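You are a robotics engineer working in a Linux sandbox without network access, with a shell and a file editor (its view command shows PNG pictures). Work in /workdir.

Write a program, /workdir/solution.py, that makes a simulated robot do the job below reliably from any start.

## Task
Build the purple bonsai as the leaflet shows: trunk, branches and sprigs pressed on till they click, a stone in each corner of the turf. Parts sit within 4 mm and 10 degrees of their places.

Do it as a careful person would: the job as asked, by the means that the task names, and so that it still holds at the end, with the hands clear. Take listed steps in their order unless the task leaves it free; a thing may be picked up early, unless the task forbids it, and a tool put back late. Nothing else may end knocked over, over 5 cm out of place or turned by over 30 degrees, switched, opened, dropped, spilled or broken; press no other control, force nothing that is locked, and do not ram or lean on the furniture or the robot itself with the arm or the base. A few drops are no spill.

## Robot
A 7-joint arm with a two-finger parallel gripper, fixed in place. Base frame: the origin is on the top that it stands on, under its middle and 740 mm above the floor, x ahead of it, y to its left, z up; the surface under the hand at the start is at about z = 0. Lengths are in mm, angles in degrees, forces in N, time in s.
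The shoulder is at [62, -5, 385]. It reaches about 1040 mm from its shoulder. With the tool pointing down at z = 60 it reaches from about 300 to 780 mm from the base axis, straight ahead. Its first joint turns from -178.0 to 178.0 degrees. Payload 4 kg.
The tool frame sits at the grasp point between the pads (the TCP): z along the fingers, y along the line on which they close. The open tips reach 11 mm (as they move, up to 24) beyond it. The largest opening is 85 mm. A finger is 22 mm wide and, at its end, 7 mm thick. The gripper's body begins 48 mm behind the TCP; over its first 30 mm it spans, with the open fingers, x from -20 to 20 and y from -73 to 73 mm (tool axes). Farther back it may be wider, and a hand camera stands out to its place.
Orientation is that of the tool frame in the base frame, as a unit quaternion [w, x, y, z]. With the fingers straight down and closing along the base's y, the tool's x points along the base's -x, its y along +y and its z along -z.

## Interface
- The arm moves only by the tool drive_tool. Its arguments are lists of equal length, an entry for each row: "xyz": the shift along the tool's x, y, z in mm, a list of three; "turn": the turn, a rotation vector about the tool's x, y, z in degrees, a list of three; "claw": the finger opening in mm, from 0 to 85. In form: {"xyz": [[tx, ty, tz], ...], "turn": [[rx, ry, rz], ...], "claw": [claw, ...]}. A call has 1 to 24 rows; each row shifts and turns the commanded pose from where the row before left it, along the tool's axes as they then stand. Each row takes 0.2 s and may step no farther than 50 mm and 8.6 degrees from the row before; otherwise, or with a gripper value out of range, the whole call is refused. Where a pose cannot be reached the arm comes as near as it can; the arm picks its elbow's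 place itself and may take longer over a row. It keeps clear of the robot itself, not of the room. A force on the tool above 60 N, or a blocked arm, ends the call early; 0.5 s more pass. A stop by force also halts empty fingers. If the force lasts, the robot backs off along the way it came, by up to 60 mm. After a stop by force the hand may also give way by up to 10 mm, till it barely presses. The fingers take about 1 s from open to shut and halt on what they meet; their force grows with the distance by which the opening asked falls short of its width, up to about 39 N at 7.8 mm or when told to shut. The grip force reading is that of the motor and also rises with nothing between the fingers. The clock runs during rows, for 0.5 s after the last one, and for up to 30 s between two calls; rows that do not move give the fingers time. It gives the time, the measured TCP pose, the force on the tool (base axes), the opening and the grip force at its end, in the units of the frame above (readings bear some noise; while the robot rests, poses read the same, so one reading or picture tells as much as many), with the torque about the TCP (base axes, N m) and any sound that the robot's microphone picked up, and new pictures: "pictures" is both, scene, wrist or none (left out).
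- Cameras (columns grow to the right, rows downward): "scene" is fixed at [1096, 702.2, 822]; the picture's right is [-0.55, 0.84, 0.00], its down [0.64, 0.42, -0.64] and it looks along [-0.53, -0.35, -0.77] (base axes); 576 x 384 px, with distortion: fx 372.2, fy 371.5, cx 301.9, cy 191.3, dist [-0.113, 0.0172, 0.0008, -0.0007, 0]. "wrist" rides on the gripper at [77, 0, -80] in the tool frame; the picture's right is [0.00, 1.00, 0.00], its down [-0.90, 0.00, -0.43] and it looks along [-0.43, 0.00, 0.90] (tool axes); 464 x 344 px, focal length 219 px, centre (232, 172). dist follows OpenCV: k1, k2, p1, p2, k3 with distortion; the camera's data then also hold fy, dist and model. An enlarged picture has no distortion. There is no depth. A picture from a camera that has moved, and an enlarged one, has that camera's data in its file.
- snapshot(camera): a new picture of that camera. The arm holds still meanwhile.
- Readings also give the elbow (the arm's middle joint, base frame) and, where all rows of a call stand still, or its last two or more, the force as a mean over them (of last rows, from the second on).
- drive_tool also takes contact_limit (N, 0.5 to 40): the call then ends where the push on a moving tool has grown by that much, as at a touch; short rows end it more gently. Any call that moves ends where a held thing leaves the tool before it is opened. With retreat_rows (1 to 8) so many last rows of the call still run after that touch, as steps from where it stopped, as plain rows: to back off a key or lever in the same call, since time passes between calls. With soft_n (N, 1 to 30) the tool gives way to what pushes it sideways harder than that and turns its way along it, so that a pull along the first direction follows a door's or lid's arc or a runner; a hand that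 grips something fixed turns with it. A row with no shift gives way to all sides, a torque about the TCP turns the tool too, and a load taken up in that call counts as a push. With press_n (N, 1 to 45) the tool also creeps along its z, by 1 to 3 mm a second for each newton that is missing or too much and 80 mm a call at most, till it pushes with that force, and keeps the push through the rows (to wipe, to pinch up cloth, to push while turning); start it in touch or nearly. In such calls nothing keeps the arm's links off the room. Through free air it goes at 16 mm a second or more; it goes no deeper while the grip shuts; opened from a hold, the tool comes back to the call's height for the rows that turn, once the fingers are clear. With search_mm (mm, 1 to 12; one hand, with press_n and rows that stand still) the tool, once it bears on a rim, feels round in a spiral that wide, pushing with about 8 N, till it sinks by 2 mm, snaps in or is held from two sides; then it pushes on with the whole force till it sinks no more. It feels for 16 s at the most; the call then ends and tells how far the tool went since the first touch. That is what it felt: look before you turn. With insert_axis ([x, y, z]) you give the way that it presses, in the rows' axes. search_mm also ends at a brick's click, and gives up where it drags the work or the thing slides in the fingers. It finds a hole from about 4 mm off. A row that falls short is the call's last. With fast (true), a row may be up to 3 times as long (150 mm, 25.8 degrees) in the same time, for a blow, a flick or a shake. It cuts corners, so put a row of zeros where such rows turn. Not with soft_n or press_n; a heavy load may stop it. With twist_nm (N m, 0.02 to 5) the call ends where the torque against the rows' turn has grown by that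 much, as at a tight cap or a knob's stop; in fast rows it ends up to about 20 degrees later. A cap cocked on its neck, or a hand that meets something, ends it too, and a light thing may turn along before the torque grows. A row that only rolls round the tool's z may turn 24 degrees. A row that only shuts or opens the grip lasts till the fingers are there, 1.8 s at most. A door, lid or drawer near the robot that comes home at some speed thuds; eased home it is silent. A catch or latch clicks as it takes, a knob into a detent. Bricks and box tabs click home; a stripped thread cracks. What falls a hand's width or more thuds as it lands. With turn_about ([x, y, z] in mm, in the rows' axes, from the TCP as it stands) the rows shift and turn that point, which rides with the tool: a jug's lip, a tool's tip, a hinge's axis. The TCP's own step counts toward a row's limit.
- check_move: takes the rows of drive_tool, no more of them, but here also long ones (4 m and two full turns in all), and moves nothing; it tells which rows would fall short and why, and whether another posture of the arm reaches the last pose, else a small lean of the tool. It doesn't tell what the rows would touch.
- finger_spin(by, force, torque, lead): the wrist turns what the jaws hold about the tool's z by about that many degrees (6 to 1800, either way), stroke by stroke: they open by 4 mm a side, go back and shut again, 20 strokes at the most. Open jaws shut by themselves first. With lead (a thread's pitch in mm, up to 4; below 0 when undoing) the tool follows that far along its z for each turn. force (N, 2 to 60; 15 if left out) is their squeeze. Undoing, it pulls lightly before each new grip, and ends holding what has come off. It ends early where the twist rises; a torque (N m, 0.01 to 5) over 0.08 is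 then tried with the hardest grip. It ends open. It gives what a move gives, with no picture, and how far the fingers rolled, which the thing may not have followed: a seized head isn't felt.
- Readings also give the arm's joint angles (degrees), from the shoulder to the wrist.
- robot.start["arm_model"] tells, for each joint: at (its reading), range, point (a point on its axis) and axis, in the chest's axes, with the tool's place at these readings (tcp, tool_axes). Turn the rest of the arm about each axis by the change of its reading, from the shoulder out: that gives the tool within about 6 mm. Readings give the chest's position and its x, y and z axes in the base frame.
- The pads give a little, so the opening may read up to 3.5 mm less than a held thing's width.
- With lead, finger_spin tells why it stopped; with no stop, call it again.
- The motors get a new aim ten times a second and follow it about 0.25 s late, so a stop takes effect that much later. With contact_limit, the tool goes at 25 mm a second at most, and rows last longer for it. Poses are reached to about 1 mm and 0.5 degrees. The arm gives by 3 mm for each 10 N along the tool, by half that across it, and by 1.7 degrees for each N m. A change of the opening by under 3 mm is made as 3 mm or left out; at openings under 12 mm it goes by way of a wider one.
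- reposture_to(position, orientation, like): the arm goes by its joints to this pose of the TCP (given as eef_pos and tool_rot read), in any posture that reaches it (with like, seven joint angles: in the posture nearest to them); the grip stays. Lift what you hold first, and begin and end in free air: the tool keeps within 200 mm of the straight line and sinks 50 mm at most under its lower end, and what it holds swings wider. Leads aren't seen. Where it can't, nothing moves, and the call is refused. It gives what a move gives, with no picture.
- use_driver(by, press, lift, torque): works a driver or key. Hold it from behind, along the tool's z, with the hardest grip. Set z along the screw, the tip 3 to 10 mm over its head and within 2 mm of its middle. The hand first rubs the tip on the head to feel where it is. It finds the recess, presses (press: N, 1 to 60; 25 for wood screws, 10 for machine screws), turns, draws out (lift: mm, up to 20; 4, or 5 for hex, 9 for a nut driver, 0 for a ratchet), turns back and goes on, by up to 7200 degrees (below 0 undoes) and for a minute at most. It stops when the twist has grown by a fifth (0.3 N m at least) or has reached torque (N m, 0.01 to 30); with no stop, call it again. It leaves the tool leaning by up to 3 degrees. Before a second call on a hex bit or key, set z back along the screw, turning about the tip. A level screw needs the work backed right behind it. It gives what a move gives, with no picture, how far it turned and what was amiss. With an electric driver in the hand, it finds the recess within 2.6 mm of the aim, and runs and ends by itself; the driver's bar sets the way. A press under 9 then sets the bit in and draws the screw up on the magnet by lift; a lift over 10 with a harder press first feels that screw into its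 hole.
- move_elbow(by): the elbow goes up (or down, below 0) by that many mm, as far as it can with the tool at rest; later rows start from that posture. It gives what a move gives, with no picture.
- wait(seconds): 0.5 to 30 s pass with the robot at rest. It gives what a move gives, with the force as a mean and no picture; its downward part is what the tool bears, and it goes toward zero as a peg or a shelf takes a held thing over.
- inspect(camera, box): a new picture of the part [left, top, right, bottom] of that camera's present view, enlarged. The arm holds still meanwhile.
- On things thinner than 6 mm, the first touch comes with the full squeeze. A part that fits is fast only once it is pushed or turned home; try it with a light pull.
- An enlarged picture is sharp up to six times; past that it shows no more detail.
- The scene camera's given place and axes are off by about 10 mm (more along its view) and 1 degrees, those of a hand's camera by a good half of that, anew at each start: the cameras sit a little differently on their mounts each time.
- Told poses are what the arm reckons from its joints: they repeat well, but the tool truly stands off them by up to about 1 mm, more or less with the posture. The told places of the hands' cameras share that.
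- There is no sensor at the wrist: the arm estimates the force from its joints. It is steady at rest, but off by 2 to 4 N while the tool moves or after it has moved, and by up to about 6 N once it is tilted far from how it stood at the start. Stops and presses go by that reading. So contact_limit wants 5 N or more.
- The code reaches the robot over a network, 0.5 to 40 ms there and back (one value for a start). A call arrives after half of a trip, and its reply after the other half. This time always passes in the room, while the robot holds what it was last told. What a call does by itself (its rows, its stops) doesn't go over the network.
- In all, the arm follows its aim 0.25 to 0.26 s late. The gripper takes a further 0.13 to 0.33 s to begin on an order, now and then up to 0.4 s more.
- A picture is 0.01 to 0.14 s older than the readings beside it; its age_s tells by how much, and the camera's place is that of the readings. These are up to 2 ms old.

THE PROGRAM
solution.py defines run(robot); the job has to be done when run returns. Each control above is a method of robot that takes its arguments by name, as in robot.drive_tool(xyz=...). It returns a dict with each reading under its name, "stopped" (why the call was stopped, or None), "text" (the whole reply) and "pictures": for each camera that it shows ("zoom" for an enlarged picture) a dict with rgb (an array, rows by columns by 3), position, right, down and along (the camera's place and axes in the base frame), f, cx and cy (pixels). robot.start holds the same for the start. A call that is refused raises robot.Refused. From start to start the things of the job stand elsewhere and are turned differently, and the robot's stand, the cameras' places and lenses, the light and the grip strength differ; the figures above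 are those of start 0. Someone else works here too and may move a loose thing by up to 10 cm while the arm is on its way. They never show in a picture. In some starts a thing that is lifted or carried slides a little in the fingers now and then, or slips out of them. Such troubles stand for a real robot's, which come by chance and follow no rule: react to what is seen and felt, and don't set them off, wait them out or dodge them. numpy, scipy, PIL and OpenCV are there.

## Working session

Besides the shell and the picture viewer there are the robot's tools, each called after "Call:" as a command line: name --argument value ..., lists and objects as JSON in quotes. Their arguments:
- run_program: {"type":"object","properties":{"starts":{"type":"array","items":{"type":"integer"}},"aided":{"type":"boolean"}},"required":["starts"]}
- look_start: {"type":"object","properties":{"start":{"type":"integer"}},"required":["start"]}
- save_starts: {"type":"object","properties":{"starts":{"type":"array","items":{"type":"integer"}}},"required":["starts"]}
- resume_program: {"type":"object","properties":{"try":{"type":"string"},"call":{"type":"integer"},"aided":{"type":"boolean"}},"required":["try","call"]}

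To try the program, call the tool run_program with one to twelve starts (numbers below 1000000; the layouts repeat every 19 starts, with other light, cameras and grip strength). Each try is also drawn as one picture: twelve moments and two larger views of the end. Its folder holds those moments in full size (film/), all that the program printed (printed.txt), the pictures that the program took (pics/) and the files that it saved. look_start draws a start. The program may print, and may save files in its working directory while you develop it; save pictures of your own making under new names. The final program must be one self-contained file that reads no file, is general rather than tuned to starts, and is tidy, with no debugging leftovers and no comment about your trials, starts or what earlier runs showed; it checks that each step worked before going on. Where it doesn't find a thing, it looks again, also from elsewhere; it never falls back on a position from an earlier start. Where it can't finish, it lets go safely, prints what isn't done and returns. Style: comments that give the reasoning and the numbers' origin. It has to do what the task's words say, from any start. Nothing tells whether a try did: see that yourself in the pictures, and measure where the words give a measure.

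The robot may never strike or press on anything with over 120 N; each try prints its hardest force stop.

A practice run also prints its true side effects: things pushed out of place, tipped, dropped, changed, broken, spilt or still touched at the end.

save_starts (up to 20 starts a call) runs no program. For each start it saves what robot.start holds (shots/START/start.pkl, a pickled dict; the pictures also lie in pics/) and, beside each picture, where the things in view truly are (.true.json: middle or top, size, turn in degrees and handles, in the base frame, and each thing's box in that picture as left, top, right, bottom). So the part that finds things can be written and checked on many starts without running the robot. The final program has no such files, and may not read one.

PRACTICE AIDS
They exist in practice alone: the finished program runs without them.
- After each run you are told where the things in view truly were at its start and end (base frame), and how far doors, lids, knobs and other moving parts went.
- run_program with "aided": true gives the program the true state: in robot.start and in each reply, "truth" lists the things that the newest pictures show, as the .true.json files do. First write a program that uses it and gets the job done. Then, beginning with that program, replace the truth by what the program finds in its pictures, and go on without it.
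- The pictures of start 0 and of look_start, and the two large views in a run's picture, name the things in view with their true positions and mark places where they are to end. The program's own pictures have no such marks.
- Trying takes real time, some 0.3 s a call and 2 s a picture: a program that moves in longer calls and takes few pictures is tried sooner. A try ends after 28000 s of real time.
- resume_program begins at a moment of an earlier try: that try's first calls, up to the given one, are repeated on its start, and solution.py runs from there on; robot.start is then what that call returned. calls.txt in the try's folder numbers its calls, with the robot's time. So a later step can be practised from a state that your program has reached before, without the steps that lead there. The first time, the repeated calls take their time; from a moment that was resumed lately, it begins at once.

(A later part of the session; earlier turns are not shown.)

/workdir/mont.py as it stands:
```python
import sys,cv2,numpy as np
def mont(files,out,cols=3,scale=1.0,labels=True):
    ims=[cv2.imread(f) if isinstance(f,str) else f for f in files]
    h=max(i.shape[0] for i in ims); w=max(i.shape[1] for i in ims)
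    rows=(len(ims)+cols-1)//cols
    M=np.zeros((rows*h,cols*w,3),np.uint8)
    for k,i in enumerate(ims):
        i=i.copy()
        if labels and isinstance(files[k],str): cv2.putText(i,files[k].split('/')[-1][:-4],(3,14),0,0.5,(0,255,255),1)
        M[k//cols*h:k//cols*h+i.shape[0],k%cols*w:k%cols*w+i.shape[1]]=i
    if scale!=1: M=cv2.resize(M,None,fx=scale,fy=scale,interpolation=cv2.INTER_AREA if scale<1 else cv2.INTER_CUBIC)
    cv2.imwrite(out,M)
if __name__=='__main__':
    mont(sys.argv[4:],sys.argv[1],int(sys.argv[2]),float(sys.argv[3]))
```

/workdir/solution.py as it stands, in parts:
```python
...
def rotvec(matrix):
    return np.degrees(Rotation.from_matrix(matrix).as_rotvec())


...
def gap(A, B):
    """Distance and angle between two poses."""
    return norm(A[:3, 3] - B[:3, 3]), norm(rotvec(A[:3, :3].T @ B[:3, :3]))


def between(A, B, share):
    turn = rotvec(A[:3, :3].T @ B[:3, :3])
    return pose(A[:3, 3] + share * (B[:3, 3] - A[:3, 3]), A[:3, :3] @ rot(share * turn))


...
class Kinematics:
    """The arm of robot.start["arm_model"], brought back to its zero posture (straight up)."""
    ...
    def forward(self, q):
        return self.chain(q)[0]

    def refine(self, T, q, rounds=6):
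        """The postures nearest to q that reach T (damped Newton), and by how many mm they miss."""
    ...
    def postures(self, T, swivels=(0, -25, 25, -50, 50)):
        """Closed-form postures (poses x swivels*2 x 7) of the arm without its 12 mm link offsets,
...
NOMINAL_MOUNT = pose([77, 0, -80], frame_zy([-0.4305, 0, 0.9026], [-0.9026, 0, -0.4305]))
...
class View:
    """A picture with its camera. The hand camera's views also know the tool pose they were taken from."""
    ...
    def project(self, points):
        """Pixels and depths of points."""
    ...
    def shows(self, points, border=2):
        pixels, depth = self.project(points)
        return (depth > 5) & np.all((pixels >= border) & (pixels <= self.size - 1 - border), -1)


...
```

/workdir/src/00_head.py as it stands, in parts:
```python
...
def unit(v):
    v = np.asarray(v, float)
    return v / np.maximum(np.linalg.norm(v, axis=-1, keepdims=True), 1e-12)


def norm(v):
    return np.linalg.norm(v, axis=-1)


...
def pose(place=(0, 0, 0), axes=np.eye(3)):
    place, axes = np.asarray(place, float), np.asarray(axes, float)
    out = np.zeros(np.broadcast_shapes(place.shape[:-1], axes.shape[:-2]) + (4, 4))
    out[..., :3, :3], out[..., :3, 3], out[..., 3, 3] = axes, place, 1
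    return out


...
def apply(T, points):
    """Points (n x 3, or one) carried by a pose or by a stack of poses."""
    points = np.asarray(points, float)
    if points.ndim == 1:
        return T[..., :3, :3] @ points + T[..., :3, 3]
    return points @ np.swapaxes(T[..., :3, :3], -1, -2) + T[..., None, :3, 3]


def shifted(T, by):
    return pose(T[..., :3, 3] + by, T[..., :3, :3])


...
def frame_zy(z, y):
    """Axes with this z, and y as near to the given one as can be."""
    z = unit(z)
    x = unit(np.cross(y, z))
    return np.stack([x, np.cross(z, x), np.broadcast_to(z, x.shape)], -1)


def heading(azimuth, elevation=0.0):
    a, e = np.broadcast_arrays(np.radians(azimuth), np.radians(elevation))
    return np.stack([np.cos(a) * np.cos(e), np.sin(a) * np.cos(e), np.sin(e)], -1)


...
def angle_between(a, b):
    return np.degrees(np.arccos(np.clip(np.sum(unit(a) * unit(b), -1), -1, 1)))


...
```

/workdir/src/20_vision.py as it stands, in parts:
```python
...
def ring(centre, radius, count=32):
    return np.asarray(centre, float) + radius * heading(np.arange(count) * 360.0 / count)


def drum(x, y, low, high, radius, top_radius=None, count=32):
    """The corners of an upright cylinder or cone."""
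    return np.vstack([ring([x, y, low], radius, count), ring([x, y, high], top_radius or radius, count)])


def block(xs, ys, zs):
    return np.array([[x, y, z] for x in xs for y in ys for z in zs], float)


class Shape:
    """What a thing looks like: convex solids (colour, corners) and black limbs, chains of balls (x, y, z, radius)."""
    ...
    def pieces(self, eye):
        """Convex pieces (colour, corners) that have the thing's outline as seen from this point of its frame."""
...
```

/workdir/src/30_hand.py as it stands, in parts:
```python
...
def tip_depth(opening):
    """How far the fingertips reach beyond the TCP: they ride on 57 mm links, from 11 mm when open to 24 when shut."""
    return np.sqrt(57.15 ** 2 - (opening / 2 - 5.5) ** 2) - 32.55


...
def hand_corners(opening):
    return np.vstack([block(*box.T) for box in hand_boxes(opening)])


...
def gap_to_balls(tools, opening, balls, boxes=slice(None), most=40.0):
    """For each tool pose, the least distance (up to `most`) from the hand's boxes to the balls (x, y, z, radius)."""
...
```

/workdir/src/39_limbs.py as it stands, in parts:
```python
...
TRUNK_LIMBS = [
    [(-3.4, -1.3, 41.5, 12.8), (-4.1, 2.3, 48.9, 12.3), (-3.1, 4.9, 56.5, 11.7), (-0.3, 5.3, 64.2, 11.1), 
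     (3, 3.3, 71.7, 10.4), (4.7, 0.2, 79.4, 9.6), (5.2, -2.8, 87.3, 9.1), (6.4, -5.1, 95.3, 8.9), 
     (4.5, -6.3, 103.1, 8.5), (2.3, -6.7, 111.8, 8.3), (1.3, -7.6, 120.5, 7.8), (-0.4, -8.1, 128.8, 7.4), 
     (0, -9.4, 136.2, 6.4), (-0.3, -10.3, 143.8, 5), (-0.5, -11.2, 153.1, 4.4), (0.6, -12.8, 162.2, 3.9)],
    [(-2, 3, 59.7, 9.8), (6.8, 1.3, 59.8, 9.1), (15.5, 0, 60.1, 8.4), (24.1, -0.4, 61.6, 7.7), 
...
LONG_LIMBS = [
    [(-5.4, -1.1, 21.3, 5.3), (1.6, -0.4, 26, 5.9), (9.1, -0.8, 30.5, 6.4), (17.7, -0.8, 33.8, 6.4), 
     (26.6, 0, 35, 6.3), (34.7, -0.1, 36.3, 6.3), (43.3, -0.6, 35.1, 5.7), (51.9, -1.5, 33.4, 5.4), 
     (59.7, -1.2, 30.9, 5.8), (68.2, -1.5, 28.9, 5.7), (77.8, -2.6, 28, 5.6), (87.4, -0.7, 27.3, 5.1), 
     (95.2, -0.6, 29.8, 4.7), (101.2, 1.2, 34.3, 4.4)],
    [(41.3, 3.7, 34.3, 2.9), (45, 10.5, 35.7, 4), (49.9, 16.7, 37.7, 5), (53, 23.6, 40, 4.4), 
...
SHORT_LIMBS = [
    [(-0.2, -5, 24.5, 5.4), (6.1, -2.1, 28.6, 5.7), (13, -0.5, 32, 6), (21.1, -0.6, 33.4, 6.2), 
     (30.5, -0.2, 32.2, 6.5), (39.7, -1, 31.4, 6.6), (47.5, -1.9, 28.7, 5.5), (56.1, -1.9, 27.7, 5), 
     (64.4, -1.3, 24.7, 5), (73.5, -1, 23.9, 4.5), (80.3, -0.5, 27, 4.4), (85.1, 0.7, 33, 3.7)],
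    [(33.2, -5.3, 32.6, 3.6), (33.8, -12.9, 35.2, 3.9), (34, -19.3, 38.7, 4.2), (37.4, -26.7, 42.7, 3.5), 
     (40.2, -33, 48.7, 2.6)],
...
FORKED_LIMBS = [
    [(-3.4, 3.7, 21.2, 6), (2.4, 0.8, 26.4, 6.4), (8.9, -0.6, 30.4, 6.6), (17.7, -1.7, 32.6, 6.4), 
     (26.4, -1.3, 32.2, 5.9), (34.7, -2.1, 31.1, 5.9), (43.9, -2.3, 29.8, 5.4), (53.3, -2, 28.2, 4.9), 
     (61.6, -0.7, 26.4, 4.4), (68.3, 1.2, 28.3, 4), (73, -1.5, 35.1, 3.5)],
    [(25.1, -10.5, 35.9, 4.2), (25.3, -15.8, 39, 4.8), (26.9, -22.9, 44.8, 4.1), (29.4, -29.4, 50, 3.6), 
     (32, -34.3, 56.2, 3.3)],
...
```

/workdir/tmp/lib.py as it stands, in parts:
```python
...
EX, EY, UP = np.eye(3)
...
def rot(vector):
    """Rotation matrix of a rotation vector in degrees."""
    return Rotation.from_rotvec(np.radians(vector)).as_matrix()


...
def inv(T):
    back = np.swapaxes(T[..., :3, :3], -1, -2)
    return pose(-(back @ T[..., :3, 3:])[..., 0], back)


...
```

View /workdir/tmp/m2.png

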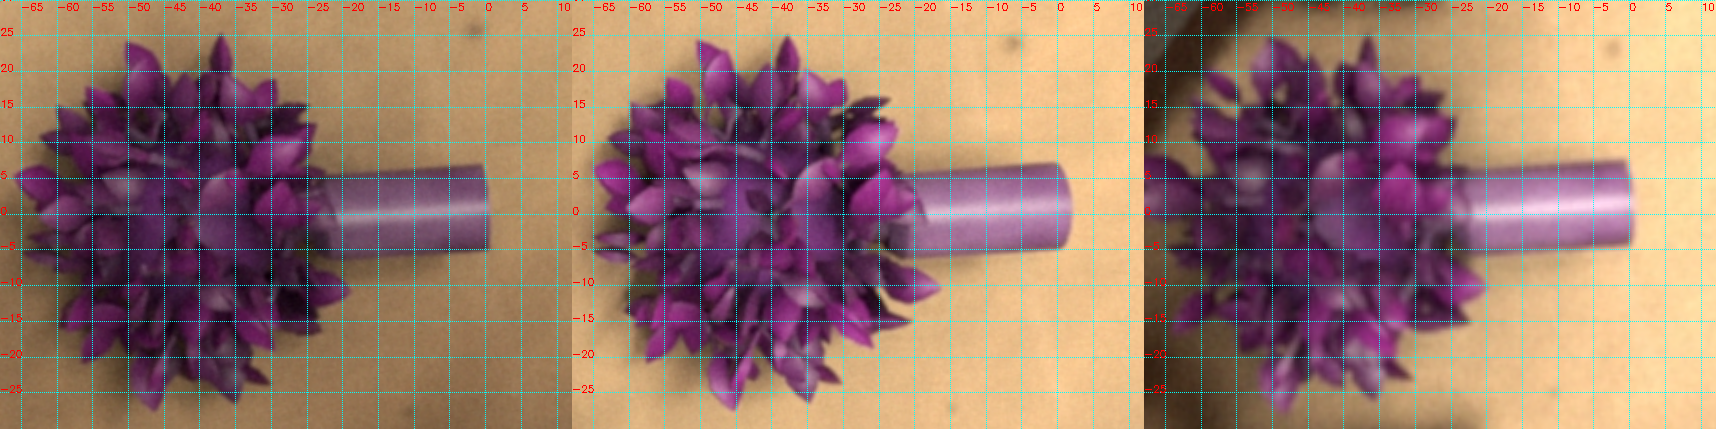

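```bash
cd /workdir && sed -i 's/ *$//' src/39_limbs.py && cat > src/40_parts.py <<'EOF'
PIN_LENGTH, PEG_LENGTH = 11.5, 13.0
ALL_ROUND = np.arange(0, 360, 15.0)


def drum_balls(x, y, low, high, radius):
    """Balls (x, y, z, radius) that fill an upright cylinder, for collision checks."""
    r = min(radius, (high - low) / 2, max(0.42 * radius, 4.0))
    levels = np.linspace(low + r, high - r, int((high - low - 2 * r) / r) + 2)
    count = int(np.ceil(2 * np.pi * (radius - r) / r)) if radius - r > 2 else 0
    if count == 0:
        return np.array([[x, y, z, radius] for z in np.clip(levels, low + radius / 2, high - radius / 2)])
    middles = np.vstack([ring([x, y, z], radius - r, count) for z in levels] + [[x, y, low + r], [x, y, high - r]])
    return np.column_stack([middles, np.full(len(middles), r)])


def chain_balls(chain, spacing=4.0):
    chain = np.asarray(chain, float)
    along = np.r_[0, np.cumsum(norm(np.diff(chain[:, :3], axis=0)))]
    at = np.linspace(0, along[-1], int(along[-1] / spacing) + 2)
    return np.column_stack([np.interp(at, along, column) for column in chain.T])


def placed_balls(T, balls):
    return np.column_stack([apply(T, balls[:, :3]), balls[:, 3]])


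def grips_on(middle, axis, width, cost, rounds=ALL_ROUND, leans=ALL_ROUND, depths=(7, 14)):
    """Ways to pinch a cylinder: the closing line turned round its axis, the fingers leant about that line (at 0
    they point against the axis), their tips so deep past the middle. Rows of (tool pose, width, cost)."""
    axis = unit(axis)
    first = frame_zy(-axis, EY if abs(axis[1]) < 0.9 else EX)
    return [(pose(middle, rot(axis * turn) @ first @ rot([0, lean, 0])) @ pose([0, 0, depth - tip_depth(width)]), width,
             cost + 0.3 * (depth == min(depths))) for turn in rounds for lean in leans for depth in depths]


class Kind:
    """A sort of part: its look, its bulk, and how to hold it. `firm` grips serve to put it in its place,
    `loose` ones only to lay it down another way."""

    def __init__(self, name, shape, balls, firm=(), loose=(), spare=12, pins=()):
        self.name, self.shape, self.balls, self.spare, self.pins = name, shape, np.vstack(balls), spare, pins
        self.firm, self.loose = firm, loose
        self.middle = (self.balls[:, :3].min(0) + self.balls[:, :3].max(0)) / 2
        self.reach = np.max(norm(self.balls[:, :3] - self.middle) + self.balls[:, 3])

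    @cached_property
    def grips(self):
        """The grips whose hand clears the part itself, shut on it and coming in `spare` mm wider."""
        tools, widths, costs = (np.array(column) for column in zip(*self.firm, *self.loose))
        free = np.zeros(len(tools), bool)
        for width in np.unique(widths):
            rows = widths == width
            gaps = [gap_to_balls(tools[rows], width + 5, self.balls, most=5) + 1.5]
            gaps += [gap_to_balls(tools[rows] @ pose([0, 0, -back]), width + self.spare, self.balls, most=5)
                     for back in (0, 15, 30, 50)]
            free[rows] = np.min(gaps, 0) > 2.5
        return dict(tool=tools[free], width=widths[free], cost=costs[free], firm=(np.arange(len(free)) < len(self.firm))[free])

    @cached_property
    def rests(self):
        """The poses in which it lies safely on a level top at z = 0, its middle over the origin: the faces of its
        hull that have the centre of mass well inside."""
        corners = np.vstack([c for _, c in self.shape.pieces(np.array([1e4, 0, 0]))] if self.shape.limbs else self.balls[:, :3])
        centre = np.average(self.balls[:, :3], 0, self.balls[:, 3] ** 2)
        rests = []
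        for plane in ConvexHull(corners).equations:
            T = pose(axes=frame_zy(-plane[:3], unit([0.31, 0.83, 0.47])).T)
            points = apply(T, corners - centre)
            feet = points[points[:, 2] < points[:, 2].min() + 0.3, :2]
            inside = -ConvexHull(feet, qhull_options="QJ").equations[:, 2].max() if len(feet) > 3 else 0
            if inside > 3 and all(angle_between(T[2, :3], other[2, :3]) > 10 for other in rests):
                rests.append(shifted(T, np.r_[-apply(T, self.middle)[:2], -apply(T, corners)[:, 2].min()]))
        return rests


def twig_solids(x, y, z):
    """A twig's end: a black cup with its top at z, and the green pin on it."""
    return [("green", drum(x, y, z, z + PIN_LENGTH, 2.35, count=16)), ("black", drum(x, y, z - 7.8, z, 4.35, 5.75, 16))]


def twig_balls(x, y, z):
    return np.vstack([chain_balls([(x, y, z, 2.4), (x, y, z + PIN_LENGTH - 2, 2.4)], 3), [x, y, z - 3.5, 6]])


def limb_grips(chain, nodes, cost, coarse):
    chain, angles = np.array(chain, float), ALL_ROUND[::2 if coarse else 1]
    return [grip for k in nodes for grip in grips_on(
        chain[k, :3], chain[k + 1, :3] - chain[k - 1, :3], round(2 * chain[k, 3]), cost, angles, angles, (6,) if coarse else (7, 14))]


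def branch_kind(name, colour, limbs, pins):
    """Held by its socket, a branch takes the press straight along the peg."""
    solids = [(colour, drum(0, 0, 0, 10.2, 10.37)), ("black", drum(0, 0, 10.2, 25, 10.15))]
    balls = [drum_balls(0, 0, 0, 25, 10.3)] + [chain_balls(limb) for limb in limbs] + [twig_balls(*pin) for pin in pins]
    loose = limb_grips(limbs[0], (3, 7), 0.5, True) + limb_grips(limbs[1], (3,), 1, True) + limb_grips(limbs[2], (3,), 1, True)
    return Kind(name, Shape(solids + [s for pin in pins for s in twig_solids(*pin)], limbs), balls,
                grips_on([0, 0, 15], UP, 21, 0), loose, pins=pins)


# The tops of the trunk's collars, with the heading of the branch that goes on each; and its own pin.
STUBS = {"red": ((-40, 0, 62), 180), "yellow": ((42, 0, 82), 0), "blue": ((-2, 42, 102), 90)}
TRUNK_TIP = (0, -12, 166)


def trunk_kind():
    solids = [("black", drum(0, 0, 0, 39, 15.5))] + twig_solids(*TRUNK_TIP)
    balls = [drum_balls(0, 0, 0, 39, 15.5), twig_balls(*TRUNK_TIP)] + [chain_balls(limb) for limb in TRUNK_LIMBS]
    loose = limb_grips(TRUNK_LIMBS[0], (13,), 1, True)
    for colour, ((x, y, z), _) in STUBS.items():
        solids += [(colour, drum(x, y, z - 7.9, z, 10.45)), ("black", drum(x, y, z - 12.9, z - 7.9, 7.5, 10.05)),
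                   ("hidden", block((x - 4.3, x + 4.3), (y - 4.3, y + 4.3), (z, z + PEG_LENGTH)))]  # mirrors its surroundings
        balls += [drum_balls(x, y, z - 10, z, 10.45), drum_balls(x, y, z, z + PEG_LENGTH, 5)]
        loose += grips_on([x, y, z - 4], UP, 21, 1, ALL_ROUND[::2], ALL_ROUND[::2], (6,))
    firm = grips_on([0, 0, 24], UP, 31, 0) + limb_grips(TRUNK_LIMBS[0], (7, 10), 0.6, False)
    return Kind("trunk", Shape(solids, TRUNK_LIMBS), balls, firm, loose, pins=[TRUNK_TIP])


CROWN = np.array([0, 0, 43.0])  # the middle of a sprig's crown, which is 42 mm thick and 36 mm long


def sprig_shape(squeeze=1.0):
    """The smooth stem is what can be measured; the ragged crown only hides it. A grip flattens both (along y)."""
    crown = np.vstack([ring([0, 0, z], radius, 16) for z, radius in ((21, 12), (28, 22), (43, 26), (58, 21), (65, 9))])
    return Shape([("lilac", drum(0, 0, 0, 24, 5.9) * [1, squeeze, 1]), ("hidden", crown)])


def sprig_kind():
    # Only a stem that leans toward the hand camera is seen past the crown.
    firm = [(tool, width, cost + 2.0 * np.clip(1 + tool[2, 0] / 0.4, 0, 1) + 1.0 * (tool[2, 2] > 0.1))
            for tool, width, cost in grips_on(CROWN, UP, 42, 0, depths=(10, 16))]
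    return Kind("sprig", sprig_shape(), [drum_balls(0, 0, 24, 60, 21.5), drum_balls(0, 0, 0, 26, 6)], firm,
                grips_on([0, 0, 8], UP, 12, 1, depths=(8,)), spare=14)


def stone_kind():
    levels = ((0, 0.5), (3, 0.8), (7, 0.98), (12, 1), (17, 0.8), (20, 0.5))
    solid = np.vstack([ring([0, 0, 0], scale, 16) * [18, 13.5, 0] + [0, 0, z] for z, scale in levels])
    balls = [[x, y, 10, 10] for x in (-7, 0, 7) for y in (-3.3, 3.3)]
    firm = [grip for y in (1, -1) for grip in grips_on([0, 0, 10], EX * y, 27, 0, (-10, 0, 10, 170, 180, 190),
                                                       (60, 75, 90, 105, 120, 240, 255, 270, 285, 300), (3.5, 5.5))]
    firm = [(tool, width, cost + 0.5 * (abs(tool[2, 1]) > 0.1)) for tool, width, cost in firm if tool[2, 2] < 0 and tool[0, 0] * tool[0, 0] > 0]
    return Kind("stone", Shape([("white", solid)]), [balls], firm, spare=12)


def rounded(a, b, radius, z):
    """The outline of a level rectangle with half sides a and b and round corners."""
    return np.vstack([[sx * (a - radius), sy * (b - radius), z] + radius * heading(np.arange(0, 91, 15.0) + 90 * quarter)
                      for quarter, (sx, sy) in enumerate([(1, 1), (-1, 1), (-1, -1), (1, -1)])])


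# The planter's origin is the middle of its foot; its label faces -y, and the peg stands 10 mm left of the middle.
TURF, RIM = 56.0, 73.7
TRUNK_SEAT = pose([-10, 0, 64.6])
STONE_PLACES = [pose([x, y, TURF]) for x in (-74, 74) for y in (-34, 34)]


def planter_kind():
    lip = np.vstack([rounded(113, 68.1, 12.6, RIM), rounded(114.7, 69.8, 14.3, RIM - 1.7), rounded(114.7, 69.8, 14.3, 58.4)])
    pot = np.vstack([rounded(108, 63, 14, 58.4), rounded(100, 55, 14, 0)])
    shape = Shape([("white", lip), ("hidden", pot), ("grey", drum(-10, 0, 64.4, 64.6, 19.2))])
    rim = rounded(110.4, 65.4, 10, RIM - 4.5)
    rim = np.column_stack([np.vstack([rim, rim[:1]]), np.full(len(rim) + 1, 4.6)])
    return Kind("planter", shape, [chain_balls(rim, 5), drum_balls(-10, 0, 52, 64.6, 19.2), drum_balls(-10, 0, 64, 82, 7.5)])


PLANTER, STONE, TRUNK, SPRIG = planter_kind(), stone_kind(), trunk_kind(), sprig_kind()
BRANCHES = {
    "red": branch_kind("long branch", "red", LONG_LIMBS, [(100, 0, 44), (57, 34, 56), (52, -34, 62)]),
    "yellow": branch_kind("short branch", "yellow", SHORT_LIMBS, [(84, 0, 42), (40, -34, 54), (42, 34, 60)]),
    "blue": branch_kind("forked branch", "blue", FORKED_LIMBS, [(72, 0, 44), (26, 31, 58), (30, -31, 62)])}


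class Part(Body):
    def __init__(self, kind, at, play=(4, 4, 4, 6, 6, 6)):
        super().__init__(kind.shape, at, play, pivot=kind.middle)
        self.kind = kind

    @property
    def middle(self):
        return apply(self.pose, self.kind.middle)

    @property
    def balls(self):
        return placed_balls(self.pose, self.kind.balls)


EOF
python3 - <<'EOF'
from dev import *
for k in (STONE,TRUNK,SPRIG,*BRANCHES.values()):
    t=time.time(); g=k.grips; print(k.name,len(k.balls),len(k.firm),len(k.loose),g['firm'].sum(),(~g['firm']).sum(),round(time.time()-t,1), k.middle,k.reach)
    if k.shape.limbs: print('   rests',[(int(angle_between(r[:3,2],UP)),int(apply(r,k.middle)[2])) for r in k.rests])
g=SPRIG.grips
for T,c in list(zip(g['tool'],g['cost']))[:40:2]: print(-T[2,:3].round(2),round(c,2),end='; ')
EOF
```

```text
stone 6 120 0 120 0 0.0 [ 0.  0. 10.] 17.738862965578342
trunk 193 3456 576 368 84 0.7 [ 1.5  17.58 91.  ] 95.04456991403978
   rests [(74, 25), (71, 29), (0, 91)]
sprig 35 1152 576 864 252 0.1 [ 0.38 -0.   27.48] 35.788172798201465
long branch 118 1152 576 397 8 0.2 [47.79 -0.6  37.91] 67.47159460950257
   rests [(143, 23), (90, 32), (52, 20), (46, 22)]
short branch 111 1152 576 392 0 0.2 [39.74  0.9  36.91] 60.25291730885002
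   rests [(90, 34), (138, 24), (51, 19), (49, 22), (90, 31)]
forked branch 110 1152 576 336 0 0.2 [33.69 -1.65 37.91] 56.15992608793985
   rests [(127, 26), (90, 30), (56, 18), (57, 20), (90, 34), (159, 30)]
[-0. -0.  1.] 2.3; [-0.26 -0.    0.97] 2.3; [-0.5  -0.    0.87] 2.3; [-0.71 -0.    0.71] 2.3; [-0.87 -0.    0.5 ] 2.3; [-0.97 -0.    0.26] 2.3; [-1. -0.  0.] 2.3; [-0.97 -0.   -0.26] 3.3; [-0.87 -0.   -0.5 ] 3.3; [-0.71 -0.   -0.71] 3.3; [-0.5  -0.   -0.87] 3.3; [-0.26 -0.   -0.97] 3.3; [-0. -0. -1.] 3.3; [ 0.26 -0.   -0.97] 2.01; [ 0.5  -0.   -0.87] 1.3; [ 0.71 -0.   -0.71] 1.3; [ 0.87 -0.   -0.5 ] 1.3; [ 0.97 -0.   -0.26] 1.3; [ 1. -0. -0.] 0.3; [ 0.97 -0.    0.26] 0.3; 
```

```bash
cd /workdir && python3 - <<'EOF'
s=open('src/40_parts.py').read()
a=s.index("    @cached_property\n    def grips"); b=s.index("    @cached_property\n    def rests")
s=s[:a]+'''    @cached_property
    def grips(self):
        """The grips that really pinch the part, and whose hand clears it when coming in `spare` mm wider."""
        tools, widths, costs = (np.array(column) for column in zip(*self.firm, *self.loose))
        # Limbs are bent and knotty: the pads meet whatever stands out most between them.
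        x, y, z = apply(inv(tools), self.balls[:, :3]).transpose(2, 0, 1)
        tip = tip_depth(widths)[:, None]
        aside = np.hypot(np.maximum(np.abs(x) - 11, 0), np.maximum(np.abs(z - tip + 19) - 19, 0))
        between_pads = (aside < self.balls[:, 3]) & (np.abs(y) < widths[:, None] / 2 + 8)
        bulge = np.sqrt(np.maximum(self.balls[:, 3] ** 2 - aside ** 2, 0))
        high, low = np.where(between_pads, y + bulge, -99).max(1), np.where(between_pads, y - bulge, 99).min(1)
        knotty = high - low - widths
        tools = tools @ pose(np.outer((high + low) / 2 * (knotty > 1), EY))
        free = knotty < 6
        widths = widths + 3 * np.ceil(np.maximum(knotty - 1, 0) / 3)
        for width in np.unique(widths[free]):
            rows = free & (widths == width)
            gaps = [gap_to_balls(tools[rows], width, self.balls, slice(2, None), most=5) + 1]
            gaps += [gap_to_balls(tools[rows] @ pose([0, 0, -back]), width + self.spare, self.balls, most=5)
                     for back in (0, 15, 30, 50)]
            free[rows] = np.min(gaps, 0) > 2.5
        return dict(tool=tools[free], width=widths[free], cost=(costs + 0.2 * np.maximum(knotty, 0))[free],
                    firm=(np.arange(len(free)) < len(self.firm))[free])

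'''+s[b:]
s=s.replace("if inside > 3 and","if inside > 0.5 and").replace("points[:, 2].min() + 0.3","points[:, 2].min() + 0.5")
s=s.replace('''    firm = [grip for y in (1, -1) for grip in grips_on([0, 0, 10], EX * y, 27, 0, (-10, 0, 10, 170, 180, 190),
                                                       (60, 75, 90, 105, 120, 240, 255, 270, 285, 300), (3.5, 5.5))]
    firm = [(tool, width, cost + 0.5 * (abs(tool[2, 1]) > 0.1)) for tool, width, cost in firm if tool[2, 2] < 0 and tool[0, 0] * tool[0, 0] > 0]
    return Kind("stone", Shape([("white", solid)]), [balls], firm, spare=12)
''','''    grips = [grip for axis, width, cost in ((EX, 27, 0), (EY, 35, 0.7)) for grip in grips_on(
        [0, 0, 10], axis, width, cost, (-10, 0, 10, 170, 180, 190), depths=(3, 5.5))]
    # From above; tilted pads would roll it a little.
    firm = [(tool, width, cost + 0.5 * (abs(tool[2, 1]) > 0.1)) for tool, width, cost in grips if tool[2, 2] < -0.65]
    return Kind("stone", Shape([("white", solid)]), [balls], firm)
''')
open('src/40_parts.py','w').write(s)
EOF
python3 - <<'EOF'
from dev import *
for k in (STONE,TRUNK,SPRIG,*BRANCHES.values()):
    t=time.time(); g=k.grips; print(k.name,len(k.balls),len(k.firm),len(k.loose),g['firm'].sum(),(~g['firm']).sum(),round(time.time()-t,1),np.unique(g['width'],return_counts=True))
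    if k.shape.limbs: print('   rests',[(int(angle_between(r[:3,2],UP)),int(apply(r,k.middle)[2])) for r in k.rests])
EOF
```

```text
stone 6 168 0 168 0 0.0 (array([27., 35.]), array([84, 84]))
trunk 193 3456 576 882 210 0.5 (array([13., 16., 18., 19., 21., 24., 27., 31., 34., 37.]), array([ 60, 336,  22, 102, 166,  10,   4, 266,  92,  34]))
   rests [(74, 25), (113, 44), (89, 33), (111, 40), (71, 29), (68, 31), (90, 53), (57, 65), (63, 54), (0, 91)]
sprig 35 1152 576 1152 252 0.1 (array([12., 42.]), array([ 252, 1152]))
long branch 118 1152 576 555 98 0.1 (array([ 9., 10., 12., 13., 15., 16., 21., 24., 27.]), array([  2,  20,  28,  34,  12,   2, 445,  82,  28]))
   rests [(143, 23), (92, 32), (79, 32), (52, 20), (90, 33), (46, 22), (118, 34), (18, 25), (20, 25), (16, 26)]
short branch 111 1152 576 520 130 0.1 (array([10., 11., 13., 14., 18., 21., 24., 27.]), array([  4,  28,  82,  14,   2, 450,  56,  14]))
   rests [(90, 34), (138, 24), (51, 19), (112, 33), (17, 26), (19, 26), (49, 22), (80, 30), (89, 31), (22, 26), (79, 33)]
forked branch 110 1152 576 440 94 0.1 (array([ 7., 10., 13., 21., 24., 27.]), array([  2,  24,  68, 388,  36,  16]))
   rests [(73, 28), (127, 26), (109, 33), (90, 30), (56, 18), (79, 33), (57, 20), (28, 25), (112, 31), (90, 34), (23, 25), (82, 29), (23, 26), (159, 30)]
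```

```bash
cd /workdir && python3 - <<'EOF'
s=open('src/40_parts.py').read()
s=s.replace("if inside > 0.5 and","if inside > 1.2 and -points[:, 2].min() < 42 and")
s=s.replace('''    rim = rounded(110.4, 65.4, 10, RIM - 4.5)
    rim = np.column_stack([np.vstack([rim, rim[:1]]), np.full(len(rim) + 1, 4.6)])
    return Kind("planter", shape, [chain_balls(rim, 5), drum_balls(-10, 0, 52, 64.6, 19.2), drum_balls(-10, 0, 64, 82, 7.5)])
''','''    walls = [loop_balls(rounded(110.4, 65.4, 10, RIM - 4.5), 4.6, 5), loop_balls(rounded(108.5, 63.5, 10, 60), 6.3, 8)]
    return Kind("planter", shape, walls + [drum_balls(-10, 0, 52, 64.6, 19.2), drum_balls(-10, 0, 64, 82, 7.5)])
''')
s=s.replace('''def placed_balls''','''def loop_balls(corners, radius, spacing):
    return chain_balls([(*corner, radius) for corner in (*corners, corners[0])], spacing)


def placed_balls''')
open('src/40_parts.py','w').write(s)
EOF
cat > src/50_plan.py <<'EOF'
# ---------------------------------------------------------------- keeping clear and planning

class Trouble(Exception):
    """A step did not work as planned."""


def faces(corners):
    """The planes (outward normal, offset) of a convex block."""
    return np.unique(ConvexHull(corners).equations.round(4), axis=0).astype(np.float32)


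# The robot's own stand, measured in pictures: the plate, the foot under it, the pole and the arm's column.
STAND_BLOCKS = [faces(block((-97, 123), (-135, 220), (50, 104))), faces(drum(0, 0, -10, 60, 115, count=8)),
                faces(drum(-55, 175, 100, 1500, 45, count=8))]
STAND_BALLS = loop_balls([(-89, -127, 96), (115, -127, 96), (115, 212, 96), (-89, 212, 96)], 8, 16)
COLUMN = faces(drum(60, 0, 100, 440, 62, count=8))
TABLE_TOP = np.array([[0, 0, 1, 0]], np.float32)


class Obstacles:
    """What the robot has to keep clear of: convex blocks and balls. Gaps are told up to FAR."""

    FAR = 40.0

    def __init__(self, blocks, balls):
        self.blocks, self.balls = blocks, np.vstack(balls)
        self.tree = cKDTree(self.balls[:, :3])

    def block_gap(self, points, radii=0.0, blocks=None):
        """The least gap of each group of balls (groups x balls x 3) to the blocks."""
        points = points.astype(np.float32)
        gaps = np.full(len(points), self.FAR)
        middle = points.mean(1)
        size = norm(points - middle[:, None]).max(1) + np.max(radii)
        for planes in blocks or self.blocks + [COLUMN]:
            near = (middle @ planes[:, :3].T + planes[:, 3]).max(1) < size + self.FAR
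            outside = np.full(points[near].shape[:2], -np.inf, np.float32)
            for plane in planes:
                np.maximum(outside, points[near] @ plane[:3] + plane[3], outside)
            gaps[near] = np.minimum(gaps[near], (outside - radii).min(1))
        return gaps

    def ball_gap(self, points, radii):
        distance, nearest = self.tree.query(points, 3, distance_upper_bound=self.FAR + np.max(radii) + 10)
        return np.minimum(((distance - np.r_[self.balls[:, 3], 0][nearest]).min(-1) - radii).min(1), self.FAR)

    def hand_gap(self, tools, opening, most=FAR):
        near = self.balls[cKDTree(tools[:, :3, 3] - 110 * tools[:, :3, 2]).query(self.balls[:, :3])[0] < 170 + most]
        return np.minimum(self.block_gap(apply(tools, hand_corners(opening))), gap_to_balls(tools, opening, near, most=most))

    def load_gap(self, tools, load):
        points = apply(tools, load[:, :3])
        return np.minimum(self.block_gap(points, load[:, 3]), self.ball_gap(points, load[:, 3]))

    def arm_gap(self, kin, q):
        """The links, about 95 mm thick, as rows of balls."""
        tools, points, _ = kin.chain(q)
        shoulder, elbow, wrist, flange = points[:, 1], points[:, 3], points[:, 5], tools[:, :3, 3] - 255 * tools[:, :3, 2]
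        upper = shoulder[:, None] + np.linspace(0.4, 1, 5)[:, None] * (elbow - shoulder)[:, None]
        fore = np.concatenate([elbow[:, None] + np.linspace(0.15, 1, 6)[:, None] * (wrist - elbow)[:, None], flange[:, None]], 1)
        return np.minimum.reduce([self.block_gap(upper, 55, self.blocks), self.block_gap(fore, 52), self.ball_gap(fore, 52)])


JOINT_WEIGHT = np.array([1.0, 1.0, 0.6, 0.8, 0.5, 0.6, 0.25])  # about how far each joint swings the hand
SWIVELS = (0, -25, 25, -55, 55)


def short_of(value, wish):
    """0 where a value is as good as wished, rising to 1 as it falls to nothing."""
    return np.clip(1 - value / wish, 0, None)


def best_postures(kin, obstacles, stations, near):
    """For tool poses that follow each other on short straight ways (stations x ways x 4 x 4): the cost of each way
    (inf where the arm cannot go it) and the best posture at its first station."""
    q = np.stack([kin.postures(station, SWIVELS) for station in stations])
    slack = kin.slack(q).min(0)
    fine = (slack > 3) & (np.abs(q - q[0]).max((0, 3)) < 50)
    cost = np.full(fine.shape, np.inf)
    if fine.any():
        ways = q[:, fine]
        gap_left = np.min([obstacles.arm_gap(kin, postures) for postures in ways[:2]], 0)
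        # A straight wrist or elbow makes small moves of the tool into large ones of the joints.
        bent = short_of(np.abs(ways[..., 5]).min(0), 25) + short_of(ways[..., 3].min(0), 25)
        cost[fine] = np.where(gap_left > 4, 2 * short_of(slack[fine], 15) + 2 * short_of(gap_left, 30) + 2 * bent
                              + np.abs(ways[0] - near) @ JOINT_WEIGHT / 300, np.inf)
    cost += np.tile(np.abs(SWIVELS), 2) / 120
    best = cost.argmin(1)
    rows = np.arange(len(best))
    return cost[rows, best], q[0, rows, best]


BACK_OFF, LIFT = 70.0, 40.0  # the open hand comes and goes along its fingers; the full hand goes up and down


def rate_grips(kin, obstacles, tools, widths, spare, near):
    """The cost of taking or leaving a thing with the hand at each of these poses, and the postures there."""
    clear = np.full(len(tools), 8.0)
    for width in np.unique(widths):
        for back, up, opening in ([(0, 0, width), (0, 0, width + spare)] + [(b, 0, width + spare) for b in (20, 45, BACK_OFF)]
                                  + [(0, u, width) for u in (15, LIFT)]):
            rows = np.nonzero((widths == width) & (clear > 1.2))[0]
            moved = shifted(tools[rows] @ pose([0, 0, -back]), up * UP)
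            over_table = apply(moved, hand_corners(opening))[..., 2].min(1, initial=99) > 1.2
            clear[rows[~over_table]] = 0
            if over_table.any():
                rows = rows[over_table]
                clear[rows] = np.minimum(clear[rows], obstacles.hand_gap(moved[over_table], opening, 8) - 0.04 * (back + up))
    cost, q = np.full(len(tools), np.inf), np.zeros((len(tools), 7))
    rows = clear > 1.2
    if rows.any():
        at = tools[rows]
        cost[rows], q[rows] = best_postures(kin, obstacles, [at, at @ pose([0, 0, -BACK_OFF]), shifted(at, LIFT * UP)], near)
    return cost + 4 * short_of(clear, 7) ** 2, q


def find_route(kin, obstacles, start, goal, opening, load=None, allowed=None):
    """Postures to go through, joint by joint, or None. Tries the shortest ways through a cloud of raised postures
    and checks only those. `allowed` says where the tool may be."""

    def gaps(q):
        tools = kin.forward(q)
        found = np.minimum(obstacles.hand_gap(tools, opening, 25), obstacles.arm_gap(kin, q))
        found = found if load is None else np.minimum(found, obstacles.load_gap(tools, load))
        return (found if allowed is None else np.where(allowed(tools[:, :3, 3]), found, -1)), tools[:, :3, 3]

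    end_gaps, ends = gaps(np.array([start, goal]))

    def free(q):
        """20 mm to spare, except near an end that is itself closer than that to something."""
        found, places = gaps(q)
        return found > np.minimum(20, (end_gaps - 1.5 + 0.12 * norm(places[:, None] - ends)).min(1))

    def way_is_free(a, b):
        steps = int(np.abs(b - a) @ JOINT_WEIGHT / 1.8) + 3
        return free(np.linspace(a, b, steps)).all()

    if way_is_free(start, goal):
        return [goal]
    random = np.random.default_rng(0)
    for count, scatter in ((50, 10), (200, 30)):
        share = np.r_[np.zeros(count // 4), np.ones(count // 4), random.random(count // 2)]
        cloud = start + share[:, None] * (goal - start)
        cloud += random.normal(0, scatter, cloud.shape) * (0.15 + 4 * share * (1 - share))[:, None]
        tools = kin.forward(cloud) @ pose(np.outer(random.uniform(0, 80, len(cloud)), -UP))
        cloud = kin.refine(shifted(tools, np.outer(random.uniform(0, 10 * scatter + 130, len(cloud)), UP)), cloud, 4)[0]
        nodes = np.vstack([start, goal, cloud[free(cloud) & (kin.slack(cloud) > 4)]])
        length = norm((nodes[:, None] - nodes) * JOINT_WEIGHT) + 12
        length[0, 1] = length[1, 0] = 0  # no link
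        known = set()
        for _ in range(3 * count):
            before = dijkstra(length, indices=1, return_predecessors=True)[1]
            if before[0] < 0:
                break
            route = [0]
            while route[-1] != 1:
                route.append(before[route[-1]])
            for a, b in zip(route, route[1:]):
                if (a, b) not in known and not way_is_free(nodes[a], nodes[b]):
                    length[a, b] = length[b, a] = 0
                    break
                known.add((a, b))
            else:
                return list(nodes[route[1:]])
    return None


EOF
cat > src/60_arm.py <<'EOF'
# ---------------------------------------------------------------- driving the arm

class Arm:
    """The robot's controls, with what has to be remembered between calls."""

    def __init__(self, robot):
        self.robot, self.reading = robot, robot.start
        self.kin = Kinematics(robot.start)
        self.aim = self.tool  # rows count from the commanded pose, not from the measured one
        self.claw = float(robot.start["grip_width"])
        self.mount = NOMINAL_MOUNT
        self.scene = View(robot.start["pictures"]["scene"])
        self.wrist = robot.start["pictures"]["wrist"]
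        self.settled = True

    @property
    def tool(self):
        w, x, y, z = self.reading["tool_rot"]
        return pose(self.reading["eef_pos"], Rotation.from_quat([x, y, z, w]).as_matrix())

    @property
    def joints(self):
        return np.array(self.reading["joint angles"], float)

    @property
    def opening(self):
        return float(self.reading["grip_width"])

    def call(self, control, **arguments):
        try:
            self.reading = getattr(self.robot, control)(**arguments)
        except self.robot.Refused as refusal:
            raise Trouble(f"{control} was refused: {refusal}") from None
        self.settled = False
        log(control, {k: v for k, v in arguments.items() if k not in ("xyz", "turn", "claw", "like", "orientation", "position")}, "->", brief(self.reading))  # DEV
        return self.reading["stopped"]

    def drive(self, poses, **options):
        """Rows through these poses. Returns why the call was stopped, or None."""
        steps = inv(np.array([self.aim, *poses[:-1]])) @ np.array(poses)
        stopped = self.call("drive_tool", xyz=steps[:, :3, 3].tolist(), turn=rotvec(steps[:, :3, :3]).tolist(),
                            claw=[self.claw] * len(poses), **options)
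        self.aim = self.tool if stopped or "press_n" in options or gap(self.tool, poses[-1])[0] > 6 else poses[-1]
        return stopped

    def line(self, target, step=25.0, **options):
        """Straight to a pose, ending with a still row in which the arm catches up."""
        distance, angle = gap(self.aim, target)
        count = int(np.clip(np.ceil(max(distance / step, angle / 6)), 1, 23))
        return self.drive([between(self.aim, target, k / count) for k in range(1, count + 1)] + [target], **options)

    def glide(self, target, step=25.0):
        """A straight move that should meet nothing."""
        stopped = self.line(target, step)
        if stopped or gap(self.tool, target)[0] > 6:
            raise Trouble(f"a straight move fell short ({stopped})")
        self.settled = True

    def grip(self, opening):
        self.claw = float(np.clip(opening, 0, 85))
        self.drive([self.aim])

    def rest(self):
        if not self.settled:
            self.call("wait", seconds=0.5)
            self.settled = True

    def follow(self, route):
        """Goes through postures, in hops short enough for the robot to take them joint by joint as planned."""
        for goal in route:
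            start = self.joints
            hops = int(max(np.abs(goal - start) @ JOINT_WEIGHT / 110, np.abs(goal - start).max() / 120)) + 1
            for share in np.arange(1, hops + 1) / hops:
                self.hop(start + share * (goal - start))

    def hop(self, q, splits=2):
        target = self.kin.forward(q)
        x, y, z, w = Rotation.from_matrix(target[:3, :3]).as_quat().tolist()
        try:
            stopped = self.call("reposture_to", position=target[:3, 3].tolist(), orientation=[w, x, y, z], like=q.tolist())
        except Trouble:
            if splits == 0:
                raise
            self.hop((self.joints + q) / 2, splits - 1)
            return self.hop(q, splits - 1)
        log("   dq", (self.joints - q).round())  # DEV
        self.aim = self.tool if stopped else target
        if stopped:
            raise Trouble(f"the arm was stopped on its way ({stopped})")

    def camera(self):
        """The hand camera as it stands, without a new picture."""
        return View(self.wrist, self.tool, self.mount, self.opening)

    def look(self, at=None, radius=None, camera="wrist"):
        """A new picture: the whole view, or enlarged to show a ball of this radius round a point."""
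        self.rest()
        whole = self.camera() if camera == "wrist" else self.scene
        if at is None or not whole.shows(at):
            picture = self.robot.snapshot(camera=camera)["pictures"][camera]
        else:
            middle, depth = whole.project(at)
            share = np.clip(2 * radius * whole.focal[1] / depth / whole.size[1], 1 / 6, 1)
            corner = np.clip(middle - share * whole.size / 2, 0, (1 - share) * whole.size)
            picture = self.robot.inspect(camera=camera, box=[*corner.tolist(), *(corner + share * whole.size).tolist()])["pictures"]["zoom"]
        view = View(picture, self.tool, self.mount, self.opening) if camera == "wrist" else View(picture)
        if camera == "scene":
            view.pose = self.scene.pose
        keep(view, picture)  # DEV
        return view


EOF
cat > src/05_dev.py <<'EOF'
import pickle, time, sys  # DEV
np.set_printoptions(precision=1, suppress=True, linewidth=200)  # DEV
DEV = dict(file=None, views=[], tag="", robot=None, t0=time.time())  # DEV
def log(*a):  # DEV
    if DEV["robot"] is None: return  # DEV
    if DEV["file"] is None: DEV["file"] = open("log.txt", "w")  # DEV
    print("%4d" % (time.time() - DEV["t0"]), *a, file=DEV["file"], flush=True)  # DEV
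def brief(r):  # DEV
    known = ("t:", "eef_pos", "tool_rot", "ft_force", "mean force", "moment", "grip", "joint angles", "elbow", "chest")  # DEV
    extra = " | ".join(l for l in r["text"].splitlines() if not l.startswith(known))  # DEV
    return "t%.0f %s F%s w%.1f %s" % (r["t"], r["eef_pos"], r["ft_force"], r["grip_width"], extra[:330])  # DEV
def keep(view, picture):  # DEV
    view.number = len(DEV["views"]) + 1  # DEV
    DEV["views"].append(dict({k: v for k, v in picture.items() if k != "rgb"}, tool=view.tool, pose=view.pose, opening=view.opening, tag=DEV["tag"], sum=int(picture["rgb"].sum())))  # DEV
    log("picture", view.number, DEV["tag"], "f%d" % picture["f"])  # DEV
def save(name, thing):  # DEV
    pickle.dump(thing, open(name + ".pkl", "wb"))  # DEV
EOF
cat > build.sh <<'EOF'
#!/bin/bash
# ./build.sh [extra files]: all of src/ (plus extras) -> solution.py ; FINAL=1 strips the DEV lines
cd /workdir; cat src/*.py "$@" > solution.py
if [ -n "$FINAL" ]; then sed -i '/# DEV$/d' solution.py; fi
python3 -m py_compile solution.py && wc -l solution.py
EOF
ls runs/007_start0/pics | head -8; cat runs/007_start0/pics/001_zoom.json
```

```text
000_scene.json
000_scene.png
000_wrist.json
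000_wrist.png
005_zoom.json
005_zoom.png
008_zoom.json
008_zoom.pngcat: runs/007_start0/pics/001_zoom.json: No such file or directory
```

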